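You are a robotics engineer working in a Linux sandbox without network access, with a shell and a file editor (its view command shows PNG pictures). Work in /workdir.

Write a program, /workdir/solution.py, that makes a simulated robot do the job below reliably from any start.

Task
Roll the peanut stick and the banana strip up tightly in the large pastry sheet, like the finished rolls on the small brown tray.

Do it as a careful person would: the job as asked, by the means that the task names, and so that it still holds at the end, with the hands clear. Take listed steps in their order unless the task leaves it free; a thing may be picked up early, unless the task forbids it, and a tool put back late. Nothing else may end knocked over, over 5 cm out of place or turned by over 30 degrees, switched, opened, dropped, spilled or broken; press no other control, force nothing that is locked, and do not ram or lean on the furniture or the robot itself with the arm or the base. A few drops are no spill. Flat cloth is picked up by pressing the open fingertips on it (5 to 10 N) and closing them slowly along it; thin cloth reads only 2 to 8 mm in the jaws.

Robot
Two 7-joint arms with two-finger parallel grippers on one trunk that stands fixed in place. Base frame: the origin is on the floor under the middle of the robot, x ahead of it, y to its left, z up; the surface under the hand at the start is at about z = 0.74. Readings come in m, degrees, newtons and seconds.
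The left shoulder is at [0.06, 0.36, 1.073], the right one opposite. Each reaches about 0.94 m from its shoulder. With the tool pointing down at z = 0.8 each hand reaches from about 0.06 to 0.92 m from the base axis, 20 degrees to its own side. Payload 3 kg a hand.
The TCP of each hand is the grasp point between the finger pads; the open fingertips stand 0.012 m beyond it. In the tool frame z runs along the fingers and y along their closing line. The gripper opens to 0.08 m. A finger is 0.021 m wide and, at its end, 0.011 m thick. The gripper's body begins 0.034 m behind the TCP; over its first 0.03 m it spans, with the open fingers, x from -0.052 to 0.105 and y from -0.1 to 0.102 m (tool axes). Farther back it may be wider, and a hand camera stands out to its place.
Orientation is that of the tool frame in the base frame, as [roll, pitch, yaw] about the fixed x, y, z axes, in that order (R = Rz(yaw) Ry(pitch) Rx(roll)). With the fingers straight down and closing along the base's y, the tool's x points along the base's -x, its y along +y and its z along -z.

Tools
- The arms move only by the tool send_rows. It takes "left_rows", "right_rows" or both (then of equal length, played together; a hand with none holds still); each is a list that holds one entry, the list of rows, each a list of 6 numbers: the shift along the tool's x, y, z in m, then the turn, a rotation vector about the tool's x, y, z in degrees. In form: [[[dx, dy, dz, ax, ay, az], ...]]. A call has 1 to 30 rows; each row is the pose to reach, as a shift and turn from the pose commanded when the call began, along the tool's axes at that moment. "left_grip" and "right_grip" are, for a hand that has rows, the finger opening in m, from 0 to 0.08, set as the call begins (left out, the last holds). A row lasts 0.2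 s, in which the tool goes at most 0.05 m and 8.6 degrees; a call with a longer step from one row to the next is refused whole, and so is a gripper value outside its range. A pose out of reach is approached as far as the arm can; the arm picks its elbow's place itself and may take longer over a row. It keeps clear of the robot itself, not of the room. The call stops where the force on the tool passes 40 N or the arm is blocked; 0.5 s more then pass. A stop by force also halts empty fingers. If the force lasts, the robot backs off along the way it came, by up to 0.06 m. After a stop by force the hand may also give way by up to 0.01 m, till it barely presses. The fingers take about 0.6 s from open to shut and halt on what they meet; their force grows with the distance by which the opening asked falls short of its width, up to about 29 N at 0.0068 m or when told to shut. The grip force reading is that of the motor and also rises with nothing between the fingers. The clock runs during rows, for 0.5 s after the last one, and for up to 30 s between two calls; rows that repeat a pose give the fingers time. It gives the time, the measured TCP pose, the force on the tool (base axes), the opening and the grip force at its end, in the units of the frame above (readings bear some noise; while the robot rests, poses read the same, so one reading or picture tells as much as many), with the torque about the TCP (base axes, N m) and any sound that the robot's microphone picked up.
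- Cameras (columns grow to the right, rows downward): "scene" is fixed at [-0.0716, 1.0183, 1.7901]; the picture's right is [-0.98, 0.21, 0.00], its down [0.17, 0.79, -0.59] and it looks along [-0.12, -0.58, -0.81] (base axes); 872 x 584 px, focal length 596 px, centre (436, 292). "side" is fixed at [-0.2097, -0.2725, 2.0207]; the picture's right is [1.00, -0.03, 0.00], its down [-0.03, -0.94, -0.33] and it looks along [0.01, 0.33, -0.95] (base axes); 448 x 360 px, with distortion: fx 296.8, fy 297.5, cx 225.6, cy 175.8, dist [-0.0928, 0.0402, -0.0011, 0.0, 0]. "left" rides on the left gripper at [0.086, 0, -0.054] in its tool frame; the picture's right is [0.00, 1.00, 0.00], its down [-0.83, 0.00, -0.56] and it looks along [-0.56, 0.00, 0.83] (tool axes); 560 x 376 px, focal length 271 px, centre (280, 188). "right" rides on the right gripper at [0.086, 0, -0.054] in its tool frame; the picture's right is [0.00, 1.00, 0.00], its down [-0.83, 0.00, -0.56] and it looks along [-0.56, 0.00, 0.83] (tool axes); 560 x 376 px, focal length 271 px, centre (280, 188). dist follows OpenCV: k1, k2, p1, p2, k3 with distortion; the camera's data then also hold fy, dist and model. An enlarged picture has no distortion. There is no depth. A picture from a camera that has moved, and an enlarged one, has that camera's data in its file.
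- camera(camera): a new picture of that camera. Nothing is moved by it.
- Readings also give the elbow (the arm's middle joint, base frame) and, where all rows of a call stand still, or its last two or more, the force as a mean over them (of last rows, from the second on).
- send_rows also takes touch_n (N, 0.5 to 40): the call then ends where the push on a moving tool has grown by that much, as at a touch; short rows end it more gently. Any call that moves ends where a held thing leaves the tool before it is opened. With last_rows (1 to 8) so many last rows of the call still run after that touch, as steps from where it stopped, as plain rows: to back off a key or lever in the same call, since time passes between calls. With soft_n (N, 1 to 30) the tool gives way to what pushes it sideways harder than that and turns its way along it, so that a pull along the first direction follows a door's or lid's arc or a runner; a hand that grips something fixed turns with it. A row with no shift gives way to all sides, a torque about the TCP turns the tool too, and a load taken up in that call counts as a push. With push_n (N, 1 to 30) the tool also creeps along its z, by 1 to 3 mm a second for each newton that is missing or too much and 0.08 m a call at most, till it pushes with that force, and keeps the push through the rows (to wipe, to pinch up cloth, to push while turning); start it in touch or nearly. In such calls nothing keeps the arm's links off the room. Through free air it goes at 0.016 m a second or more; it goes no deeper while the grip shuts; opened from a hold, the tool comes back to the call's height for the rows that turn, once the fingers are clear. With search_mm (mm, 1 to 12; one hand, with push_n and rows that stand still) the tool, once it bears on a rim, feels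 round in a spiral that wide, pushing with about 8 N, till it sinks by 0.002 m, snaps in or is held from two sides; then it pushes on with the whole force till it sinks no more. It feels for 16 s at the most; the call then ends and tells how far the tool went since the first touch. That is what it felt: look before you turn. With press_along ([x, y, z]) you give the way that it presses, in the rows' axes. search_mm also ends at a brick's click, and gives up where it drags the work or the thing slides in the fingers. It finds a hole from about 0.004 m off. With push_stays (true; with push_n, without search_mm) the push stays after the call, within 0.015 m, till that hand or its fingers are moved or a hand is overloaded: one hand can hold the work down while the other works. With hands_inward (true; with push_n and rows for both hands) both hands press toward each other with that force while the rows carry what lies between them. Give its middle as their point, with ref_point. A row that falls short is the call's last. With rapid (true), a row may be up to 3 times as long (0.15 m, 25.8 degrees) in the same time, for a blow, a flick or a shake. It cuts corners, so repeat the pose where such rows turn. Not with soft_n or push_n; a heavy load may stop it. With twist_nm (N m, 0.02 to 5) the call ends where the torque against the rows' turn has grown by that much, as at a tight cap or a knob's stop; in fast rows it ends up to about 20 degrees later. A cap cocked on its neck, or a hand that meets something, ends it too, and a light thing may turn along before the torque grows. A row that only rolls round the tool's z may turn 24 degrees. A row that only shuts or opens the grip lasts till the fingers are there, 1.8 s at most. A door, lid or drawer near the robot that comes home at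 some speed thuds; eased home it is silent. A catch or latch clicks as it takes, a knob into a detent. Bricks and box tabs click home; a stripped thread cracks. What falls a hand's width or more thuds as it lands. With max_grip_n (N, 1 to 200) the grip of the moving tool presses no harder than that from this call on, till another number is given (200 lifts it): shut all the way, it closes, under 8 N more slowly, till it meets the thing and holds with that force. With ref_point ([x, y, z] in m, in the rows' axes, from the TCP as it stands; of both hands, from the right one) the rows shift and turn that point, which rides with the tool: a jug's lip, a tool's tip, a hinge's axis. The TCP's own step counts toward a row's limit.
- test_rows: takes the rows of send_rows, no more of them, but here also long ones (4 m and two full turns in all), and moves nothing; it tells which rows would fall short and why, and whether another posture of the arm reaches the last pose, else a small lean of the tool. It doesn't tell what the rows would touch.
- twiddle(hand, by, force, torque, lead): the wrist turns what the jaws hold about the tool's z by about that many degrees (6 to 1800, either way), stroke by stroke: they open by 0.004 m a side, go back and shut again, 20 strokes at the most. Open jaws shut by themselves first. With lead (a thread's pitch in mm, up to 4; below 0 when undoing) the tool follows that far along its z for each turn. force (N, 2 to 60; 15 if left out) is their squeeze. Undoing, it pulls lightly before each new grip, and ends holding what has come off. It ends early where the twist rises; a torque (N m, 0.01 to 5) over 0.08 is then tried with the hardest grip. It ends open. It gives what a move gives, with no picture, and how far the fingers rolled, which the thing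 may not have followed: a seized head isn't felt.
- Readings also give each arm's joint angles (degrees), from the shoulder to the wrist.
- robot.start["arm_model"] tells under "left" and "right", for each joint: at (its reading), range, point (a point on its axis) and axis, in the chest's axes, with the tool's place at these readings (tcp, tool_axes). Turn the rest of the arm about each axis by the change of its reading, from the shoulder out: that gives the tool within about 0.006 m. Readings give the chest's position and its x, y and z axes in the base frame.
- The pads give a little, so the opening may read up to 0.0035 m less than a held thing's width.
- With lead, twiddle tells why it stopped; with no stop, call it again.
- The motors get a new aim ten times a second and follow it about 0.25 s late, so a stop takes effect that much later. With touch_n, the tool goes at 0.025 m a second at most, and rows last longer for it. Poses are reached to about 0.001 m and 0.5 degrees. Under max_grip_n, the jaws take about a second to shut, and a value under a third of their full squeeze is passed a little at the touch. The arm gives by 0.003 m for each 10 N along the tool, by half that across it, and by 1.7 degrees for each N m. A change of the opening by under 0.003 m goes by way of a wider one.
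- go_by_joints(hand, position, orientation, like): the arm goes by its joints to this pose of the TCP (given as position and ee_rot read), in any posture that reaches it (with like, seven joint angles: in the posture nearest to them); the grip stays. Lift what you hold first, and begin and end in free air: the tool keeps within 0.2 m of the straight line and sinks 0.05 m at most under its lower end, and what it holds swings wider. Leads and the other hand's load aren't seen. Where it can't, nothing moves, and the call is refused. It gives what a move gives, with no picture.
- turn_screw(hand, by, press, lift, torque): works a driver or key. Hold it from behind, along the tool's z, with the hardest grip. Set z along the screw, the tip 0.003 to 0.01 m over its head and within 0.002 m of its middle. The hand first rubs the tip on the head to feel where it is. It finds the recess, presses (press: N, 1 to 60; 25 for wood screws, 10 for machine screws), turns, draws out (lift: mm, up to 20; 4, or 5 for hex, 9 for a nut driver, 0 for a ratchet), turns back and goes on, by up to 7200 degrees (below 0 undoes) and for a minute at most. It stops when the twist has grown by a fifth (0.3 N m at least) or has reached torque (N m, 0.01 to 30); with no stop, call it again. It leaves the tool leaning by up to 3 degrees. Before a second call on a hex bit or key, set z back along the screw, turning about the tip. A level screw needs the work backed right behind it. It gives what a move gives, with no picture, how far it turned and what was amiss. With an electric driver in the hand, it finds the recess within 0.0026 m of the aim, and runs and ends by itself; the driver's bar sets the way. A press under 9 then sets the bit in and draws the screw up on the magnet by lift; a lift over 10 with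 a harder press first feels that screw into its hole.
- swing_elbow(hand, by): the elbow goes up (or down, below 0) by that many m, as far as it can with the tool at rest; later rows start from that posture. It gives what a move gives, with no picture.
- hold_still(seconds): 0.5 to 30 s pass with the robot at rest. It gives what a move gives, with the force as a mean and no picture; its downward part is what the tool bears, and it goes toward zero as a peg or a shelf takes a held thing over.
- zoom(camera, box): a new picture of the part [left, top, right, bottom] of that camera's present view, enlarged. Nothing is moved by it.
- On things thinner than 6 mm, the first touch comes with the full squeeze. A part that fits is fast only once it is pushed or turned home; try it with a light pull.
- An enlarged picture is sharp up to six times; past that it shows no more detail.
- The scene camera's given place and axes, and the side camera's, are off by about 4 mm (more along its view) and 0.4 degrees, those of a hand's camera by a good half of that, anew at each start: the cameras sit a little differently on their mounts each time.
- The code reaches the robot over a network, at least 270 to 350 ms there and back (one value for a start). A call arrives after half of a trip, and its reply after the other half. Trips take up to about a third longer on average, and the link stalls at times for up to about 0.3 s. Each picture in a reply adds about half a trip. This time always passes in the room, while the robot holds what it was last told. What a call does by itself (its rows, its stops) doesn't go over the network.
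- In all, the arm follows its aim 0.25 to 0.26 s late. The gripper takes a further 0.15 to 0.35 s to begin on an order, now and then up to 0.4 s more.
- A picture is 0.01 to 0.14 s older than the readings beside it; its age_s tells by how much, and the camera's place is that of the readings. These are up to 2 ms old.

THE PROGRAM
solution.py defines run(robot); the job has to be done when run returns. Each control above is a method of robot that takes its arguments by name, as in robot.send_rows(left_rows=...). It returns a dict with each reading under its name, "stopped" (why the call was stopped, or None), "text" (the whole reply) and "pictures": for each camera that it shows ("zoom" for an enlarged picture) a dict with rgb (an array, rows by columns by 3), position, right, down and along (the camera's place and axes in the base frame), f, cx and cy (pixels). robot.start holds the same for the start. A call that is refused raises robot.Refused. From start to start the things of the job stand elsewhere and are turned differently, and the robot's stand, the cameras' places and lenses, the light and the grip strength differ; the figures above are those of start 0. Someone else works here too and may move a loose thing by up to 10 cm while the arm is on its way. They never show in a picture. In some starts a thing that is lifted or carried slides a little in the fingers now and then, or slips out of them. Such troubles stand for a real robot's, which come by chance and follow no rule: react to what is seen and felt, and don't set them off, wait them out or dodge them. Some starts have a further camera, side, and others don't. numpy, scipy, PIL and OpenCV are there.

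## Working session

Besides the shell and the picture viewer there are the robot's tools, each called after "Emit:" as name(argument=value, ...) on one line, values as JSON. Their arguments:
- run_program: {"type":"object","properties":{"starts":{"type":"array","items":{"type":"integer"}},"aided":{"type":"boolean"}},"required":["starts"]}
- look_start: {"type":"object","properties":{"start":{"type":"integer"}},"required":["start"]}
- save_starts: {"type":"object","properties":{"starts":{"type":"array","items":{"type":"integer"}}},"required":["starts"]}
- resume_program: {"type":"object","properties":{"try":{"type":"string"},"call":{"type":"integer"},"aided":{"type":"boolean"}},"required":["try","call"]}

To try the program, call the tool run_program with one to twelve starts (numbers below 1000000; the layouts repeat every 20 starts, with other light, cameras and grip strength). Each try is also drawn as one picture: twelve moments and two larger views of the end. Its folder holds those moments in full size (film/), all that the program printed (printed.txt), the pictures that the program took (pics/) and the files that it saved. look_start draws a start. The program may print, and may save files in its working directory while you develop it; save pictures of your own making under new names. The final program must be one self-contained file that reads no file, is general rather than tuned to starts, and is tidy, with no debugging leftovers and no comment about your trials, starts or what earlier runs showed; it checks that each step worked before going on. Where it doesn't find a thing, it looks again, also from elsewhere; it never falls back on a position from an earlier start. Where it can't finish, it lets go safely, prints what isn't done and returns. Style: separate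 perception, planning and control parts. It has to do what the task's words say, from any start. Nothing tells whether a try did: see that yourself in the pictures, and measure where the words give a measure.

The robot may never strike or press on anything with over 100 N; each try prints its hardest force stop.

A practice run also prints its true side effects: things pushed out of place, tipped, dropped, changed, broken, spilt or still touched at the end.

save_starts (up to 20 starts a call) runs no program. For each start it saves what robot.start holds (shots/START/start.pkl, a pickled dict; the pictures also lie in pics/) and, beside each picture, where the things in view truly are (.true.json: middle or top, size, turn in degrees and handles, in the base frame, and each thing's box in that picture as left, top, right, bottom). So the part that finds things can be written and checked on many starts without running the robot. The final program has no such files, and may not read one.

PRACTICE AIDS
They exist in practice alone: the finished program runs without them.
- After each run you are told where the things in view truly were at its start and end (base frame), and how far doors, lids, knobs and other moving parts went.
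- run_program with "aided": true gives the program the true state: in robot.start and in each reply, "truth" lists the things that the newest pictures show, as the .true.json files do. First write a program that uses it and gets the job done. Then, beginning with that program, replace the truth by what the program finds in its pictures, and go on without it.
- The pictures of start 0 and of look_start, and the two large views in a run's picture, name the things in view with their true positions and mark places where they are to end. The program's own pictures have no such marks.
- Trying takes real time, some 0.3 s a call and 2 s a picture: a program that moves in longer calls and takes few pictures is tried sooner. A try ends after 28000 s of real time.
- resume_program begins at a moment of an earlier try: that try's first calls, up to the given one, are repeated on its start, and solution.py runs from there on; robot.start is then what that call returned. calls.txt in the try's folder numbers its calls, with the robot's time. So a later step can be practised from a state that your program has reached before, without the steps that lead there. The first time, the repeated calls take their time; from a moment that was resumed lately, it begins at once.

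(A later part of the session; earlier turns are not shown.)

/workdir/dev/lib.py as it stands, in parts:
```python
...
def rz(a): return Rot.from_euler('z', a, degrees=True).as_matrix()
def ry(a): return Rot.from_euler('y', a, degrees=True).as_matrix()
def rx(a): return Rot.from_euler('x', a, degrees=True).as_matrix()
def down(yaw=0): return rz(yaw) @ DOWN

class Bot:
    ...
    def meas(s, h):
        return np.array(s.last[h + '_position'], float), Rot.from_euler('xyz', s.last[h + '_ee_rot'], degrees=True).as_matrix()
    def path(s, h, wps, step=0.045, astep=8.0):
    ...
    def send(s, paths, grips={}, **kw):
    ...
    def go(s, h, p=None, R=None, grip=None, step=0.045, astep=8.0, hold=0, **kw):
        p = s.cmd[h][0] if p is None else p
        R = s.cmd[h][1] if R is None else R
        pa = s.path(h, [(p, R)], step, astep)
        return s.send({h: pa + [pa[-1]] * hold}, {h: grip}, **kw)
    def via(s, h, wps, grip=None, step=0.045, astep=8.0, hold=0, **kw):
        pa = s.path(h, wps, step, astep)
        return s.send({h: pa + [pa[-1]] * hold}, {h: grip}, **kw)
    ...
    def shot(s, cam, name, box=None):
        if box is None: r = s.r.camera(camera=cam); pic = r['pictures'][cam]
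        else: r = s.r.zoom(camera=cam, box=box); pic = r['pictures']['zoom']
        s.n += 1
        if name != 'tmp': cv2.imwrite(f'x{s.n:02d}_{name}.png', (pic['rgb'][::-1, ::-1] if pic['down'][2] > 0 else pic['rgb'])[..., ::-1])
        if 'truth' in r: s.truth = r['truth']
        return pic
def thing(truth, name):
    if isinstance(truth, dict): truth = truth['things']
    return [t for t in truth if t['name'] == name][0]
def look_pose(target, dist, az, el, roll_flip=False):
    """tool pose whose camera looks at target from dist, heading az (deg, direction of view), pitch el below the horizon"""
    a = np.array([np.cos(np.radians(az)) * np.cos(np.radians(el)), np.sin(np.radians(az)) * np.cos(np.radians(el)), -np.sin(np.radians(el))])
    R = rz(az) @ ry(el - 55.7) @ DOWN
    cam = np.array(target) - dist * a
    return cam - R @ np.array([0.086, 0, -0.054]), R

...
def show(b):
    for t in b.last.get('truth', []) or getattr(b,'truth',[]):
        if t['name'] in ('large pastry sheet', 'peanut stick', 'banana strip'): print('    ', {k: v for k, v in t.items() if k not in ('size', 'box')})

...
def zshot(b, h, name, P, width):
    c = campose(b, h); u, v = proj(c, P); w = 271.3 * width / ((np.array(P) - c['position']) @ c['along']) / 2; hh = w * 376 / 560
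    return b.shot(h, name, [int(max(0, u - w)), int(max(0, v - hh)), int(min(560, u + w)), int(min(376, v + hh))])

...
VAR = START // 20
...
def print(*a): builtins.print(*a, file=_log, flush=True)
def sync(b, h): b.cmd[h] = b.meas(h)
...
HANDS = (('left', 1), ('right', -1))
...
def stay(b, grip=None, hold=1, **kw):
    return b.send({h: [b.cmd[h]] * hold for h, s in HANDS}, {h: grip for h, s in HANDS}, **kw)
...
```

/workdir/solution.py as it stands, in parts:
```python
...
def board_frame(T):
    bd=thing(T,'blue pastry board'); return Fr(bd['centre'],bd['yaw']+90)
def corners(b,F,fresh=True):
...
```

View /workdir/dev/m.png

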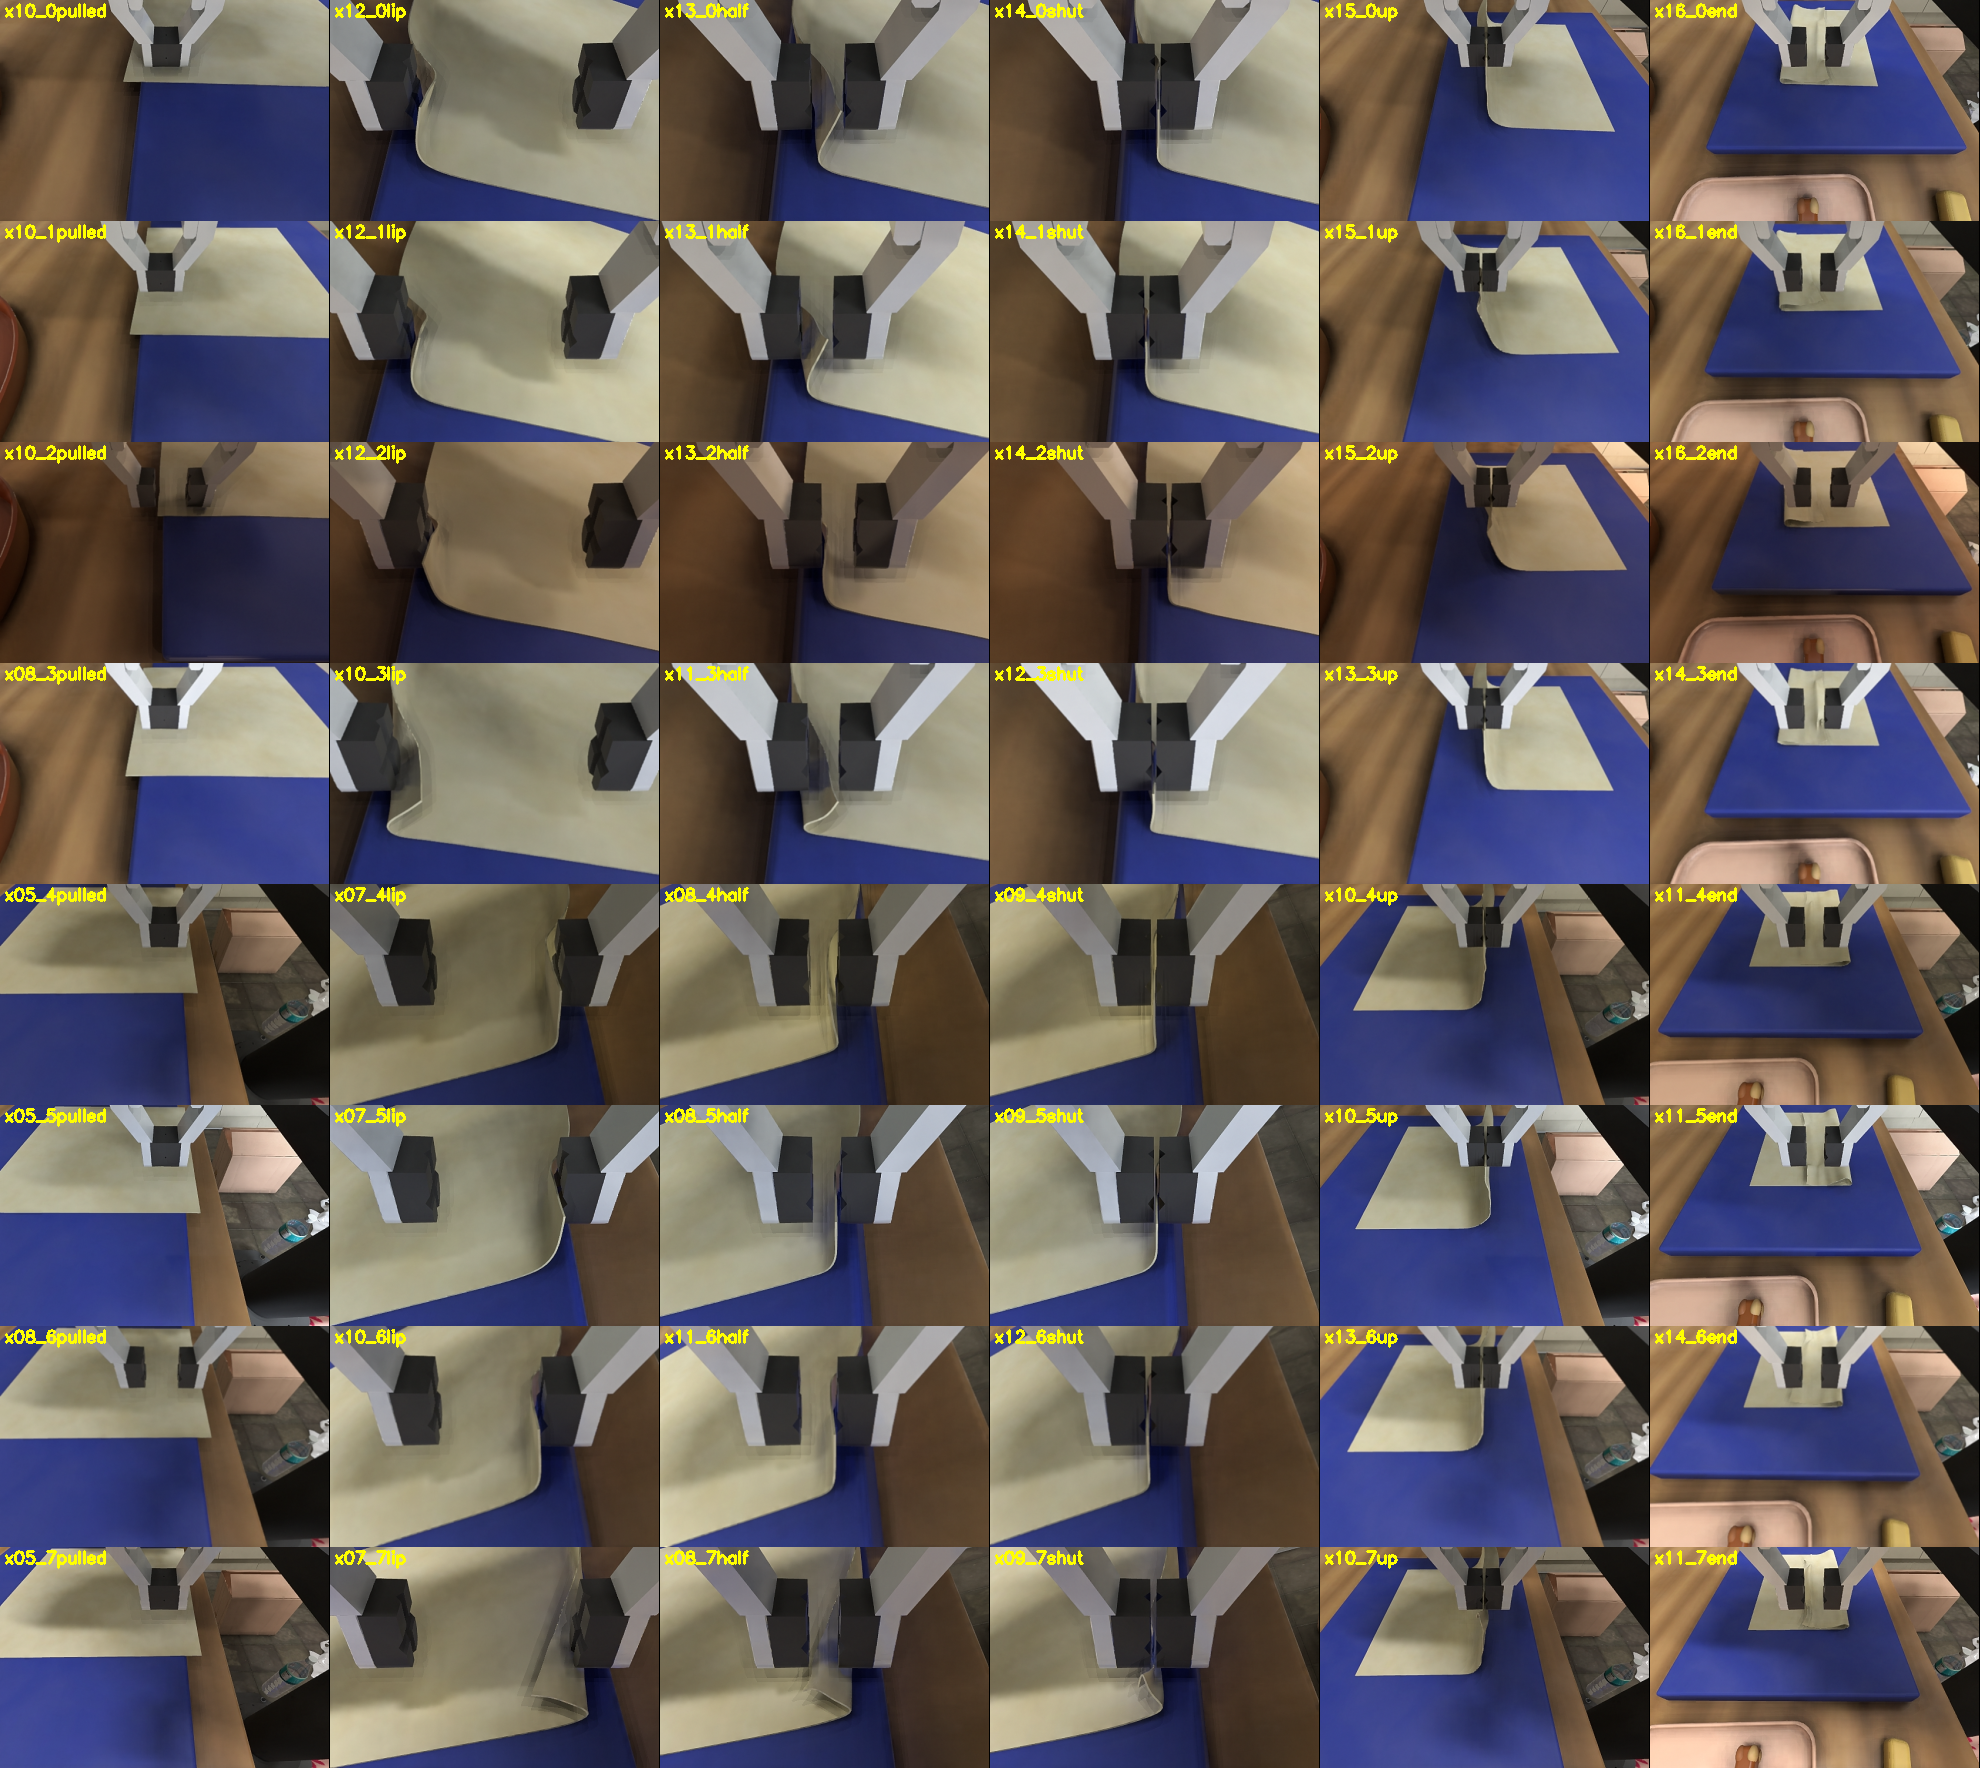

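```bash
cd /workdir; ls runs/014_start48/film; python3 - <<'E'
import pickle,numpy as np
s=pickle.load(open('shots/0/start.pkl','rb'))
print(s.keys())
for h in ('left','right'):
    m=s['arm_model'][h]; print(h, m)
E
sed -n 1,30p runs/014_start48/calls.txt | tr '\n' ';'
```

```text
00_0s.png
01_7s.png
02_16s.png
03_23s.png
04_29s.png
05_35s.png
06_35s.png
07_40s.png
08_47s.png
09_54s.png
10_59s.png
11_64s.png
dict_keys(['stopped', 'text', 't', 'left_position', 'left_ee_rot', 'left_force', 'left_torque', 'left_grip_width', 'left_grip_force', 'left_joint angles', 'left_elbow', 'right_position', 'right_ee_rot', 'right_force', 'right_torque', 'right_grip_width', 'right_grip_force', 'right_joint angles', 'right_elbow', 'chest position', 'chest axes', 'pictures', 'arm_model'])
left {'at': [-10.02, -37.92, -0.68, 152.65, -0.46, 65.27, -10.36], 'range': [[-164.0, 164.0], [-99.0, 99.0], [-164.0, 164.0], [6.0, 174.0], [-164.0, 164.0], [-33.0, 179.0], [-209.0, 119.0]], 'point': [[0.06, 0.36, 0.0], [0.06, 0.36, 0.0], [-0.1312, 0.3262, 0.2493], [-0.0673, 0.3385, 0.3], [0.3096, 0.4081, 0.2143], [0.3096, 0.4081, 0.2143], [0.3962, 0.424, 0.1073]], 'axis': [[0.0, 0.0, -1.0], [-0.174, 0.9847, 0.0], [0.6051, 0.1069, -0.7889], [-0.1832, 0.983, -0.0073], [-0.8935, -0.1634, 0.4184], [-0.18, 0.9837, 0.0], [0.0001, 0.0001, 1.0]], 'slides': [False, False, False, False, False, False, False], 'tcp': [0.3962, 0.4239, 0.0073], 'tool_axes': [[-1.0, 0.0, 0.0001], [0.0, 1.0, -0.0001], [-0.0001, -0.0001, -1.0]]}
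right {'at': [19.3, -2.55, 14.92, 131.26, 0.84, 51.21, 33.68], 'range': [[-164.0, 164.0], [-99.0, 99.0], [-164.0, 164.0], [6.0, 174.0], [-164.0, 164.0], [-33.0, 179.0], [-209.0, 119.0]], 'point': [[0.06, -0.36, 0.0], [0.06, -0.36, 0.0], [0.0467, -0.3646, 0.3157], [0.1149, -0.3183, 0.3192], [0.4063, -0.1226, 0.143], [0.4063, -0.1226, 0.143], [0.4795, -0.0738, 0.036]], 'axis': [[0.0, 0.0, 1.0], [-0.3304, 0.9438, 0.0], [-0.042, -0.0147, 0.999], [-0.5621, 0.827, -0.0114], [0.6486, 0.4322, -0.6265], [-0.5545, 0.8322, 0.0], [0.0, 0.0, -1.0]], 'slides': [False, False, False, False, False, False, False], 'tcp': [0.4795, -0.0738, -0.064], 'tool_axes': [[-1.0, 0.0, 0.0], [0.0, 1.0, 0.0], [0.0, 0.0, -1.0]]}
1 3.2 s send_rows;2 3.6 s camera;3 4.1 s camera;4 6.8 s send_rows;5 8.2 s send_rows;6 10.3 s send_rows;7 15.9 s send_rows;8 16.3 s camera;9 17.9 s send_rows;10 18.2 s camera;11 18.7 s camera;12 20.1 s send_rows;13 21.1 s send_rows;14 23.2 s send_rows;15 25.8 s send_rows;16 26.1 s camera;17 27.3 s send_rows;18 27.6 s camera;19 28.1 s camera;20 29.2 s send_rows;21 30.2 s send_rows;22 32.2 s send_rows;23 34.7 s send_rows;24 35.0 s camera;25 36.2 s send_rows;26 36.5 s camera;27 37.0 s camera;28 40.3 s send_rows;29 42.0 s send_rows;30 44.6 s send_rows;
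```

View /workdir/runs/014_start48/film.png

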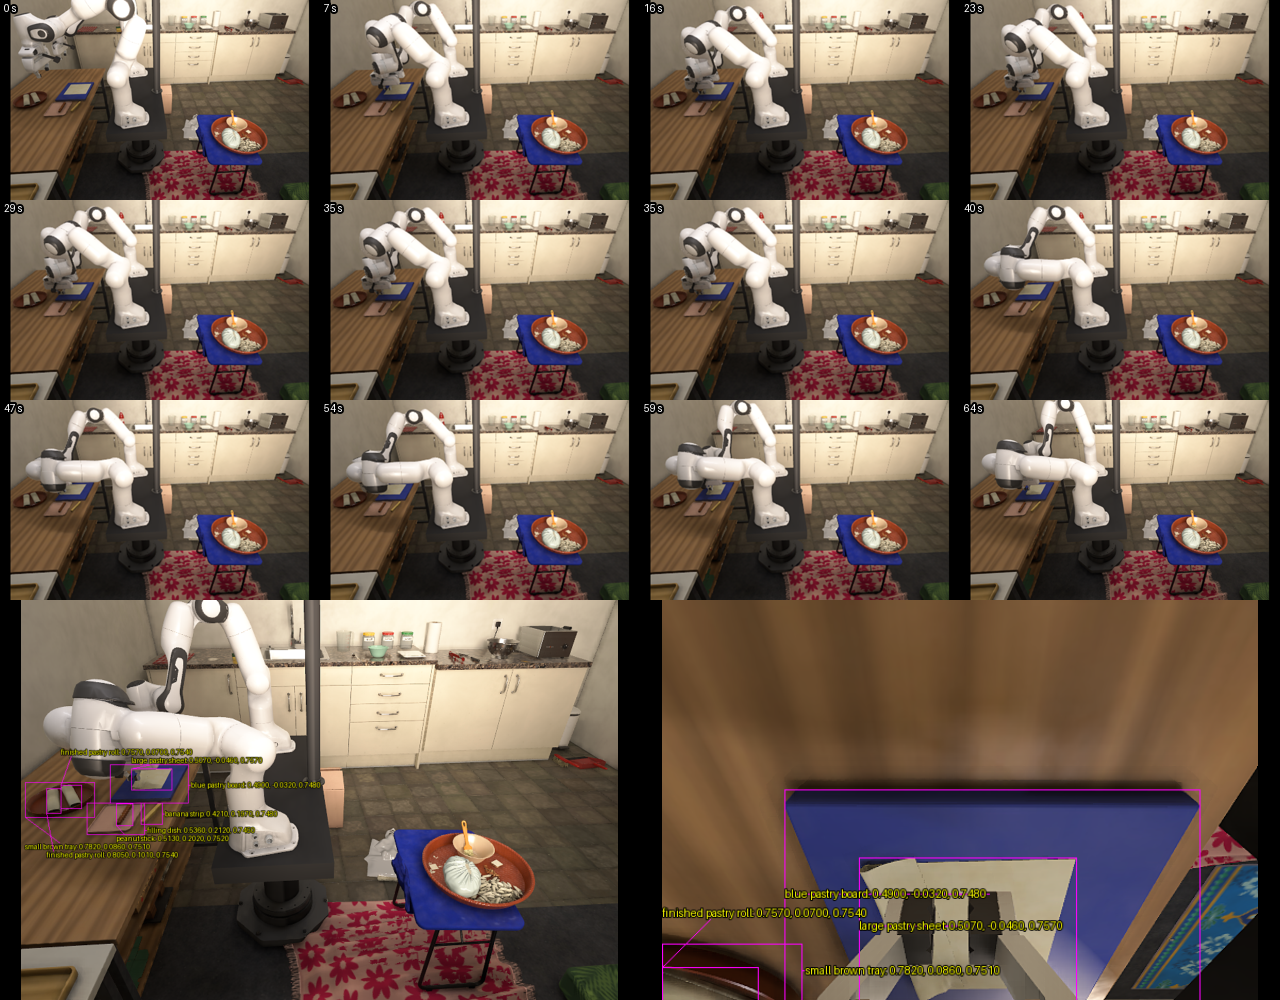

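```bash
cd /workdir; cat > dev/lib4.py <<'E'

class Fr:
    def __init__(s, o, yaw): s.o=np.array([o[0],o[1],0.756]); s.yaw=yaw; s.R=rz(yaw)
    def P(s,u,v,z): return s.o+s.R@np.array([u,v,z])
    def inv(s,p): p=np.array(p,float); return (p-s.o)@s.R
LEAN=[7.0]
def tip(F,k,u,v,z,tilt=0,lean=None):
    lean=LEAN[0] if lean is None else lean
    R=F.R@ry(tilt)@rx(-lean*k)@down(-90*k)
    return F.P(u,v,z+0.0105*np.sin(np.radians(lean)))-0.012*R[:,2],R
def check(b,hs):
    for h in hs:
        e=b.meas(h)[0]-b.cmd[h][0]
        if np.linalg.norm(e)>0.004: print('ERR',h,np.round(e*1000,1),b.last['text'][:300].replace('\n',' ')); sync(b,h)
def two(b,F,wps,hs,v0,grip=None,step=0.045,astep=8.0,hold=0,**kw):
    paths={h:b.path(h,[tip(F,k,w[0],v0+k*hs,*w[1:]) for w in wps],step,astep) for h,k in HANDS}
    n=max(map(len,paths.values()))+hold
    paths={h:p+[p[-1]]*(n-len(p)) for h,p in paths.items()}
    b.send(paths,{h:grip for h in paths},**kw); check(b,paths)
def one(b,F,h,wps,v0,grip=None,step=0.045,**kw):
    k=1 if h=='left' else -1
    b.via(h,[tip(F,k,w[0],v0,w[1],w[2] if len(w)>2 else 0,0) for w in wps],grip=grip,step=step,**kw); check(b,[h])
def board_frame(T):
    bd=thing(T,'blue pastry board'); return Fr(bd['centre'],bd['yaw']+90)
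def corners(b,F,fresh=True):
    if fresh: b.shot('left','tmp')
    return F.inv(thing(b.truth,'large pastry sheet')['corners'])
def sticks(b,F):
    return np.array([F.inv(thing(b.truth,n)['centre']) for n in ('peanut stick','banana strip')])
def zs(b,name,h='left',box=(110,130,450,358)):
    return b.shot(h,name,list(box))
def lg(b,F,tag):
    c=corners(b,F); l=b.last
    try: st=np.round(1000*sticks(b,F)[:,0])
    except IndexError: st=None
    print(f"[{l['t']:.0f}]",tag,'w',l['left_grip_width'],l['right_grip_width'],'sheet',np.round(1000*c[:,0]),np.round(1000*c[:,2]),'sticks',st)
    return c
def edge_u(c,s,v):
    k=c[np.argsort(s*c[:,0])[:2]]
    return k[0,0]+(k[1,0]-k[0,0])*(v-k[0,1])/(k[1,1]-k[0,1])
def pull(b,F,s,over,hs=0.068,N=8,step=0.001,inset=0.027):
    target=-s*(0.11+over)
    for it in range(4):
        c=lg(b,F,'state'); v0=c[:,1].mean()
        u={h:edge_u(c,s,v0+k*hs) for h,k in HANDS}
        if max(abs(target-x) for x in u.values())<0.0025: return
        for z,st in ((0.03,0.045),(0.004,0.012)):
            b.send({h:b.path(h,[tip(F,k,u[h]+s*inset,v0+k*hs,z)],st) for h,k in HANDS},{h:0.0 for h,k in HANDS})
        stay(b,push_n=N,hold=6)
        n=int(max(abs(target-x) for x in u.values())/step)+1
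        p0={h:b.cmd[h] for h,k in HANDS}
        for i0 in range(0,n,30):
            paths={}
            for h,k in HANDS:
                p,R=b.cmd[h]; paths[h]=[]
                for i in range(i0+1,min(n,i0+30)+1):
                    q=p0[h][0]+F.R@[(target-u[h])*i/n,0,0]; q[2]=p[2]; paths[h].append((q,R))
            b.send(paths,{},push_n=N)
        print('F',b.last['left_force'],b.last['right_force'])
        b.send({h:b.path(h,[(b.cmd[h][0]+[0,0,0.03],b.cmd[h][1])],0.015) for h,s in HANDS})
        for h,k in HANDS: sync(b,h)
def scoop(b,F,s,th,hs,S,lipu=0.006,dz=0.007):
    c=corners(b,F); v0=c[:,1].mean(); e=-0.11*s
    over=np.mean([s*(e-edge_u(c,s,v0+k*hs)) for h,k in HANDS]); print('over',over)
    t=np.radians(th); u1=-(over-dz*np.tan(t)); w=(dz+0.003)/np.sin(t)
    W=lambda a,z,w: (e+s*(a+np.cos(t)*w/2),z+np.sin(t)*w/2,-s*th)
    two(b,F,[W(u1-0.006,0.04,w)],hs,v0,grip=w)
    two(b,F,[W(u1-0.006,-dz,w)],hs,v0,step=0.012)
    two(b,F,[W(min(u1+0.001,-0.003),-dz,w),W(min(u1+0.003,-0.003),-0.003,w),W(-0.002,0.003,w)],hs,v0,step=0.003)
    n=int(np.ceil(w/0.009))
    for i in range(1,n+1):
        g=w*(1-i/n)
        two(b,F,[W(min(lipu,-0.002+0.004*i),0.003,g)],hs,v0,grip=g,max_grip_n=200,hold=0 if g else 3)
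    lg(b,F,'shut'); S('shut')
    return v0,e-s*over
def fold(b,F,s,ue,uf,H,hs,v0,S,g=0.011,extra=0.003,tau=25):
    free=abs(ue-uf)-g; r2=free-H+0.003
    wp=[(uf-s*0.85*free*np.cos(np.radians(a)),0.85*free*np.sin(np.radians(a)),-s*t) for a,t in ((25,15),(45,10),(65,5))]
    wp+=[(uf+s*k*r2*np.sin(np.radians(a)),H+k*r2*np.cos(np.radians(a)),s*tau*t) for a,t,k in ((0,0,0.9),(25,0.3,0.92),(50,0.6,0.95),(70,0.9,1.0))]
    wp.append((uf+s*(r2+extra),H+0.005,s*tau))
    two(b,F,wp,hs,v0,step=0.007,astep=4); lg(b,F,'over'); S('over')
    return wp[-1]
def put(b,F,name,u,v0,h='left'):
    b.shot('left','tmp'); t=thing(T0[0],name)
    c=np.array(t['centre']); yaw=t['yaw']; dest=F.P(u,v0,0.009)
    y=min([yaw+k*180 for k in (-2,-1,0,1,2)],key=lambda a:abs(a+70))
    b.go(h,c+[0,0,0.08],down(y),grip=0.04)
    b.go(h,c+[0,0,0.008],step=0.02)
    b.go(h,grip=0.0,max_grip_n=12)
    b.via(h,[(c+[0,0,0.06],down(y)),(dest+[0,0,0.06],down(F.yaw-90))])
    b.go(h,dest+[0,0,0.0085],step=0.015)
    b.go(h,grip=0.022)
    b.go(h,dest+[0,0,0.07],step=0.03)
T0=[None]
def squeeze(b,F,h,uc,v0,w=0.06,N=8,z=0.0045):
    one(b,F,h,[(uc,0.04)],v0,grip=w); one(b,F,h,[(uc,z)],v0,step=0.012)
    b.go(h,grip=0.0,max_grip_n=N); print('squeeze',b.last[h+'_grip_width'])
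def park(b,F,h,v0): one(b,F,h,[(-0.02,0.12)],v0+(0.27 if h=='left' else -0.27))
def fill(b,F,L1):
    c=corners(b,F); v0=c[:,1].mean(); uc=edge_u(c,-1,v0)-L1-0.016
    park(b,F,'right',v0)
    put(b,F,'peanut stick',uc-0.016,v0); put(b,F,'banana strip',uc+0.016,v0)
    squeeze(b,F,'left',uc,v0); b.go('left',grip=0.045); one(b,F,'left',[(uc,0.05)],v0); one(b,F,'left',[(uc,0.06)],v0+0.1)
def watch(b,F,uc,v0,h='left',dist=0.22,el=12):
    k=1 if h=='left' else -1
    p,R=look_pose(F.P(uc,v0+k*0.085,0.01),dist,F.yaw-90*k,el); b.go(h,p,R,grip=0.08)
def endshot(b,F,name,uc,v0,h='left',width=0.11):
    zshot(b,h,name,F.P(uc,v0+(0.075 if h=='left' else -0.075),0.012),width)
E
cat > dev/e13.py <<'E'
def run(robot):
    b = Bot(robot); T = T0[0] = robot.start['truth']; b.truth=T; F=board_frame(T)
    L1,ex1,ex2,tau,mode=[(0.048,0.002,0.004,25,0),(0.048,0.002,0.004,25,1),(0.044,0.002,0.006,25,0),(0.052,0.0,0.004,25,0),(0.064,0.002,0.004,25,2),(0.048,0.004,0.008,10,0)][VAR%6]
    S=lambda n: zs(b,f'{VAR}{n}')
    c=corners(b,F,False); v0=c[:,1].mean(); hs=0.07
    two(b,F,[(0.03,0.12)],0.1,v0)
    pull(b,F,-1,0.010)
    fill(b,F,L1)
    v0,ue=scoop(b,F,-1,15,hs,S)
    uf=sticks(b,F)[:,0].max()+0.008
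    u,z,t=fold(b,F,-1,ue,uf,0.0175,hs,v0,S,extra=ex1,tau=tau)
    stay(b,grip=0.008,hold=1)
    two(b,F,[(u-0.012,z+0.002,t),(u-0.02,0.05,0)],hs,v0,step=0.006)
    if mode==2:
        two(b,F,[(u-0.02,0.06,0)],0.15,v0); uc=sticks(b,F)[:,0].mean()
        squeeze(b,F,'left',uc,v0,w=0.044); b.go('left',grip=0.044); one(b,F,'left',[(uc,0.05)],v0); one(b,F,'left',[(uc,0.06)],v0+0.1)
    uc=sticks(b,F)[:,0].mean(); watch(b,F,uc,v0); endshot(b,F,f'{VAR}f1',uc,v0)
    two(b,F,[(-0.03,0.06)],0.1,v0)
    pull(b,F,1,0.010,N=7,step=0.002)
    v0,ue=scoop(b,F,1,20,hs,S)
    uf=sticks(b,F)[:,0].min()-0.009
    u,z,t=fold(b,F,1,ue,uf,0.0195,hs,v0,S,extra=ex2,tau=tau)
    stay(b,grip=0.008,hold=1)
    two(b,F,[(u+0.012,z+0.002,t),(u+0.02,0.06,0)],hs,v0,step=0.006)
    lg(b,F,'f2'); uc=sticks(b,F)[:,0].mean(); uw=-0.07 if mode==0 else uc
    watch(b,F,uw,v0,dist=0.26); E=lambda n,u: endshot(b,F,f'{VAR}{n}',u,v0)
    E('f2',uc); h='right'
    squeeze(b,F,h,uc,v0,w=0.048,N=10,z=0.006); E('grip',uc)
    if mode==0:
        one(b,F,h,[(uc,0.03)],v0,step=0.008); E('lift',uc)
        one(b,F,h,[(-0.145,0.03),(-0.145,0.009)],v0,step=0.012)
        one(b,F,h,[(-0.12,0.009)],v0,step=0.004); E('edge',-0.12)
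        one(b,F,h,[(-0.085,0.009),(-0.07,0.0065),(-0.06,0.0065)],v0,step=0.004); uc=-0.06
    elif mode==1:
        one(b,F,h,[(uc,0.03)],v0,step=0.008); E('lift',uc)
        one(b,F,h,[(uc,0.018),(uc+0.012,0.014)],v0,step=0.003); E('edge',uc)
        one(b,F,h,[(uc+0.025,0.008),(uc+0.035,0.0065)],v0,step=0.003); uc+=0.035
    b.go(h,grip=0.048); one(b,F,h,[(uc,0.05)],v0,step=0.012)
    watch(b,F,uc,v0,h='right'); E('end',uc); endshot(b,F,f'{VAR}endR',uc,v0,'right'); lg(b,F,'end')
E
sed -i 's/^YAW=.*//' /dev/null; cat dev/lib.py dev/lib4.py dev/e13.py > solution.py
```

```text
sed: couldn't edit /dev/null: not a regular file
```

Emit:
run_program(starts=[8,28,48,68,88,108], aided=true)

```text
start 8: the program ran to its end; ended at 228 s after 129 calls; force stops 0; side effects: wr stick on the floor; wr banana on the floor; wr sheet on the floor; picture: runs/015_start8/film.png
truly, at the start (base frame, m): large pastry sheet middle [0.479, -0.05, 0.756]; peanut stick middle [0.513, 0.202, 0.752], turned -89.0 degrees; banana strip middle [0.421, 0.197, 0.748], turned -103.0 degrees; filling dish middle [0.536, 0.212, 0.745], turned -89.0 degrees; blue pastry board middle [0.49, -0.032, 0.748], turned -90.0 degrees; finished pastry roll middle [0.757, 0.069, 0.754], turned -54.0 degrees
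truly, at the end (base frame, m): large pastry sheet middle [0.284, -0.04, 0.015]; peanut stick middle [0.31, -0.033, 0.011], turned -68.0 degrees; banana strip middle [0.266, -0.045, 0.015], turned -55.0 degrees; filling dish middle [0.536, 0.212, 0.745], turned -89.0 degrees; blue pastry board middle [0.491, -0.032, 0.748], turned -90.0 degrees; finished pastry roll middle [0.757, 0.069, 0.754], turned -54.0 degrees; small brown tray middle [0.782, 0.086, 0.751], turned -57.0 degrees; finished pastry roll middle [0.805, 0.101, 0.754], turned -61.0 degrees; peanut roll pack middle [0.703, -0.4, 0.514], turned -88.0 degrees

start 28: the program ran to its end; ended at 198 s after 111 calls; force stops 0; side effects: none; picture: runs/015_start28/film.png
truly, at the start (base frame, m): large pastry sheet middle [0.479, -0.05, 0.756]; peanut stick middle [0.513, 0.202, 0.752], turned -89.0 degrees; banana strip middle [0.421, 0.197, 0.748], turned -103.0 degrees; blue pastry board middle [0.49, -0.032, 0.748], turned -90.0 degrees; filling dish middle [0.536, 0.212, 0.745], turned -89.0 degrees; finished pastry roll middle [0.757, 0.07, 0.754], turned -54.0 degrees; small brown tray middle [0.782, 0.086, 0.751], turned -57.0 degrees; finished pastry roll middle [0.805, 0.101, 0.754], turned -61.0 degrees
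truly, at the end (base frame, m): large pastry sheet middle [0.513, -0.039, 0.765]; peanut stick middle [0.499, -0.04, 0.765], turned -90.0 degrees; banana strip middle [0.516, -0.038, 0.765], turned -90.0 degrees; filling dish middle [0.536, 0.212, 0.745], turned -89.0 degrees; blue pastry board middle [0.491, -0.032, 0.748], turned -90.0 degrees; finished pastry roll middle [0.757, 0.07, 0.754], turned -54.0 degrees; small brown tray middle [0.782, 0.086, 0.751], turned -57.0 degrees; finished pastry roll middle [0.805, 0.101, 0.754], turned -61.0 degrees

start 48: the program ran to its end; ended at 232 s after 129 calls; force stops 0; side effects: none; picture: runs/015_start48/film.png
truly, at the start (base frame, m): large pastry sheet middle [0.479, -0.05, 0.756]; peanut stick middle [0.513, 0.202, 0.752], turned -89.0 degrees; banana strip middle [0.421, 0.197, 0.748], turned -103.0 degrees; blue pastry board middle [0.49, -0.032, 0.748], turned -90.0 degrees; filling dish middle [0.536, 0.212, 0.745], turned -89.0 degrees; finished pastry roll middle [0.757, 0.07, 0.754], turned -54.0 degrees; small brown tray middle [0.782, 0.086, 0.751], turned -57.0 degrees; finished pastry roll middle [0.805, 0.101, 0.754], turned -61.0 degrees
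truly, at the end (base frame, m): large pastry sheet middle [0.49, -0.035, 0.768]; peanut stick middle [0.479, -0.036, 0.765], turned -90.0 degrees; banana strip middle [0.495, -0.034, 0.765], turned -90.0 degrees; filling dish middle [0.536, 0.212, 0.745], turned -89.0 degrees; blue pastry board middle [0.491, -0.032, 0.748], turned -90.0 degrees; finished pastry roll middle [0.757, 0.07, 0.754], turned -54.0 degrees; small brown tray middle [0.782, 0.086, 0.751], turned -57.0 degrees; finished pastry roll middle [0.805, 0.101, 0.754], turned -61.0 degrees

start 68: the program ran to its end; ended at 227 s after 128 calls; force stops 0; side effects: none; picture: runs/015_start68/film.png
truly, at the start (base frame, m): large pastry sheet middle [0.479, -0.05, 0.756]; peanut stick middle [0.513, 0.202, 0.752], turned -89.0 degrees; banana strip middle [0.421, 0.197, 0.748], turned -103.0 degrees; filling dish middle [0.536, 0.212, 0.745], turned -89.0 degrees; blue pastry board middle [0.49, -0.032, 0.748], turned -90.0 degrees; finished pastry roll middle [0.757, 0.069, 0.754], turned -54.0 degrees; small brown tray middle [0.782, 0.086, 0.751], turned -57.0 degrees; finished pastry roll middle [0.805, 0.101, 0.754], turned -61.0 degrees
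truly, at the end (base frame, m): large pastry sheet middle [0.413, -0.027, 0.764]; peanut stick middle [0.42, -0.04, 0.766], turned -90.0 degrees; banana strip middle [0.437, -0.039, 0.765], turned -90.0 degrees; filling dish middle [0.536, 0.212, 0.745], turned -89.0 degrees; blue pastry board middle [0.491, -0.032, 0.748], turned -90.0 degrees; finished pastry roll middle [0.757, 0.069, 0.754], turned -54.0 degrees; small brown tray middle [0.782, 0.086, 0.751], turned -57.0 degrees; finished pastry roll middle [0.805, 0.101, 0.754], turned -61.0 degrees

start 88: the program ran to its end; ended at 229 s after 129 calls; force stops 0; side effects: none; picture: runs/015_start88/film.png
truly, at the start (base frame, m): large pastry sheet middle [0.479, -0.05, 0.756]; peanut stick middle [0.513, 0.202, 0.752], turned -89.0 degrees; banana strip middle [0.421, 0.197, 0.748], turned -103.0 degrees; filling dish middle [0.536, 0.212, 0.745], turned -89.0 degrees; blue pastry board middle [0.49, -0.032, 0.748], turned -90.0 degrees; finished pastry roll middle [0.757, 0.069, 0.754], turned -54.0 degrees; small brown tray middle [0.782, 0.086, 0.751], turned -57.0 degrees; finished pastry roll middle [0.805, 0.101, 0.754], turned -61.0 degrees
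truly, at the end (base frame, m): large pastry sheet middle [0.457, -0.052, 0.769]; peanut stick middle [0.447, -0.05, 0.765], turned -90.0 degrees; banana strip middle [0.464, -0.052, 0.765], turned -90.0 degrees; filling dish middle [0.536, 0.212, 0.745], turned -89.0 degrees; blue pastry board middle [0.491, -0.032, 0.748], turned -90.0 degrees; finished pastry roll middle [0.757, 0.069, 0.754], turned -54.0 degrees; small brown tray middle [0.782, 0.086, 0.751], turned -57.0 degrees; finished pastry roll middle [0.805, 0.101, 0.754], turned -61.0 degrees

start 108: the program ran to its end; ended at 224 s after 129 calls; force stops 0; side effects: none; picture: runs/015_start108/film.png
truly, at the start (base frame, m): large pastry sheet middle [0.479, -0.05, 0.756]; peanut stick middle [0.513, 0.202, 0.752], turned -89.0 degrees; banana strip middle [0.421, 0.197, 0.748], turned -103.0 degrees; filling dish middle [0.536, 0.212, 0.745], turned -89.0 degrees; blue pastry board middle [0.49, -0.032, 0.748], turned -90.0 degrees; finished pastry roll middle [0.757, 0.07, 0.754], turned -54.0 degrees; small brown tray middle [0.782, 0.086, 0.751], turned -57.0 degrees; finished pastry roll middle [0.805, 0.101, 0.754], turned -61.0 degrees
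truly, at the end (base frame, m): large pastry sheet middle [0.388, -0.037, 0.755]; peanut stick middle [0.373, -0.039, 0.749], turned -90.0 degrees; banana strip middle [0.356, -0.039, 0.749], turned -90.0 degrees; filling dish middle [0.536, 0.212, 0.745], turned -89.0 degrees; blue pastry board middle [0.491, -0.032, 0.748], turned -90.0 degrees; finished pastry roll middle [0.757, 0.07, 0.754], turned -54.0 degrees; small brown tray middle [0.782, 0.086, 0.751], turned -57.0 degrees; finished pastry roll middle [0.805, 0.101, 0.754], turned -61.0 degrees
```

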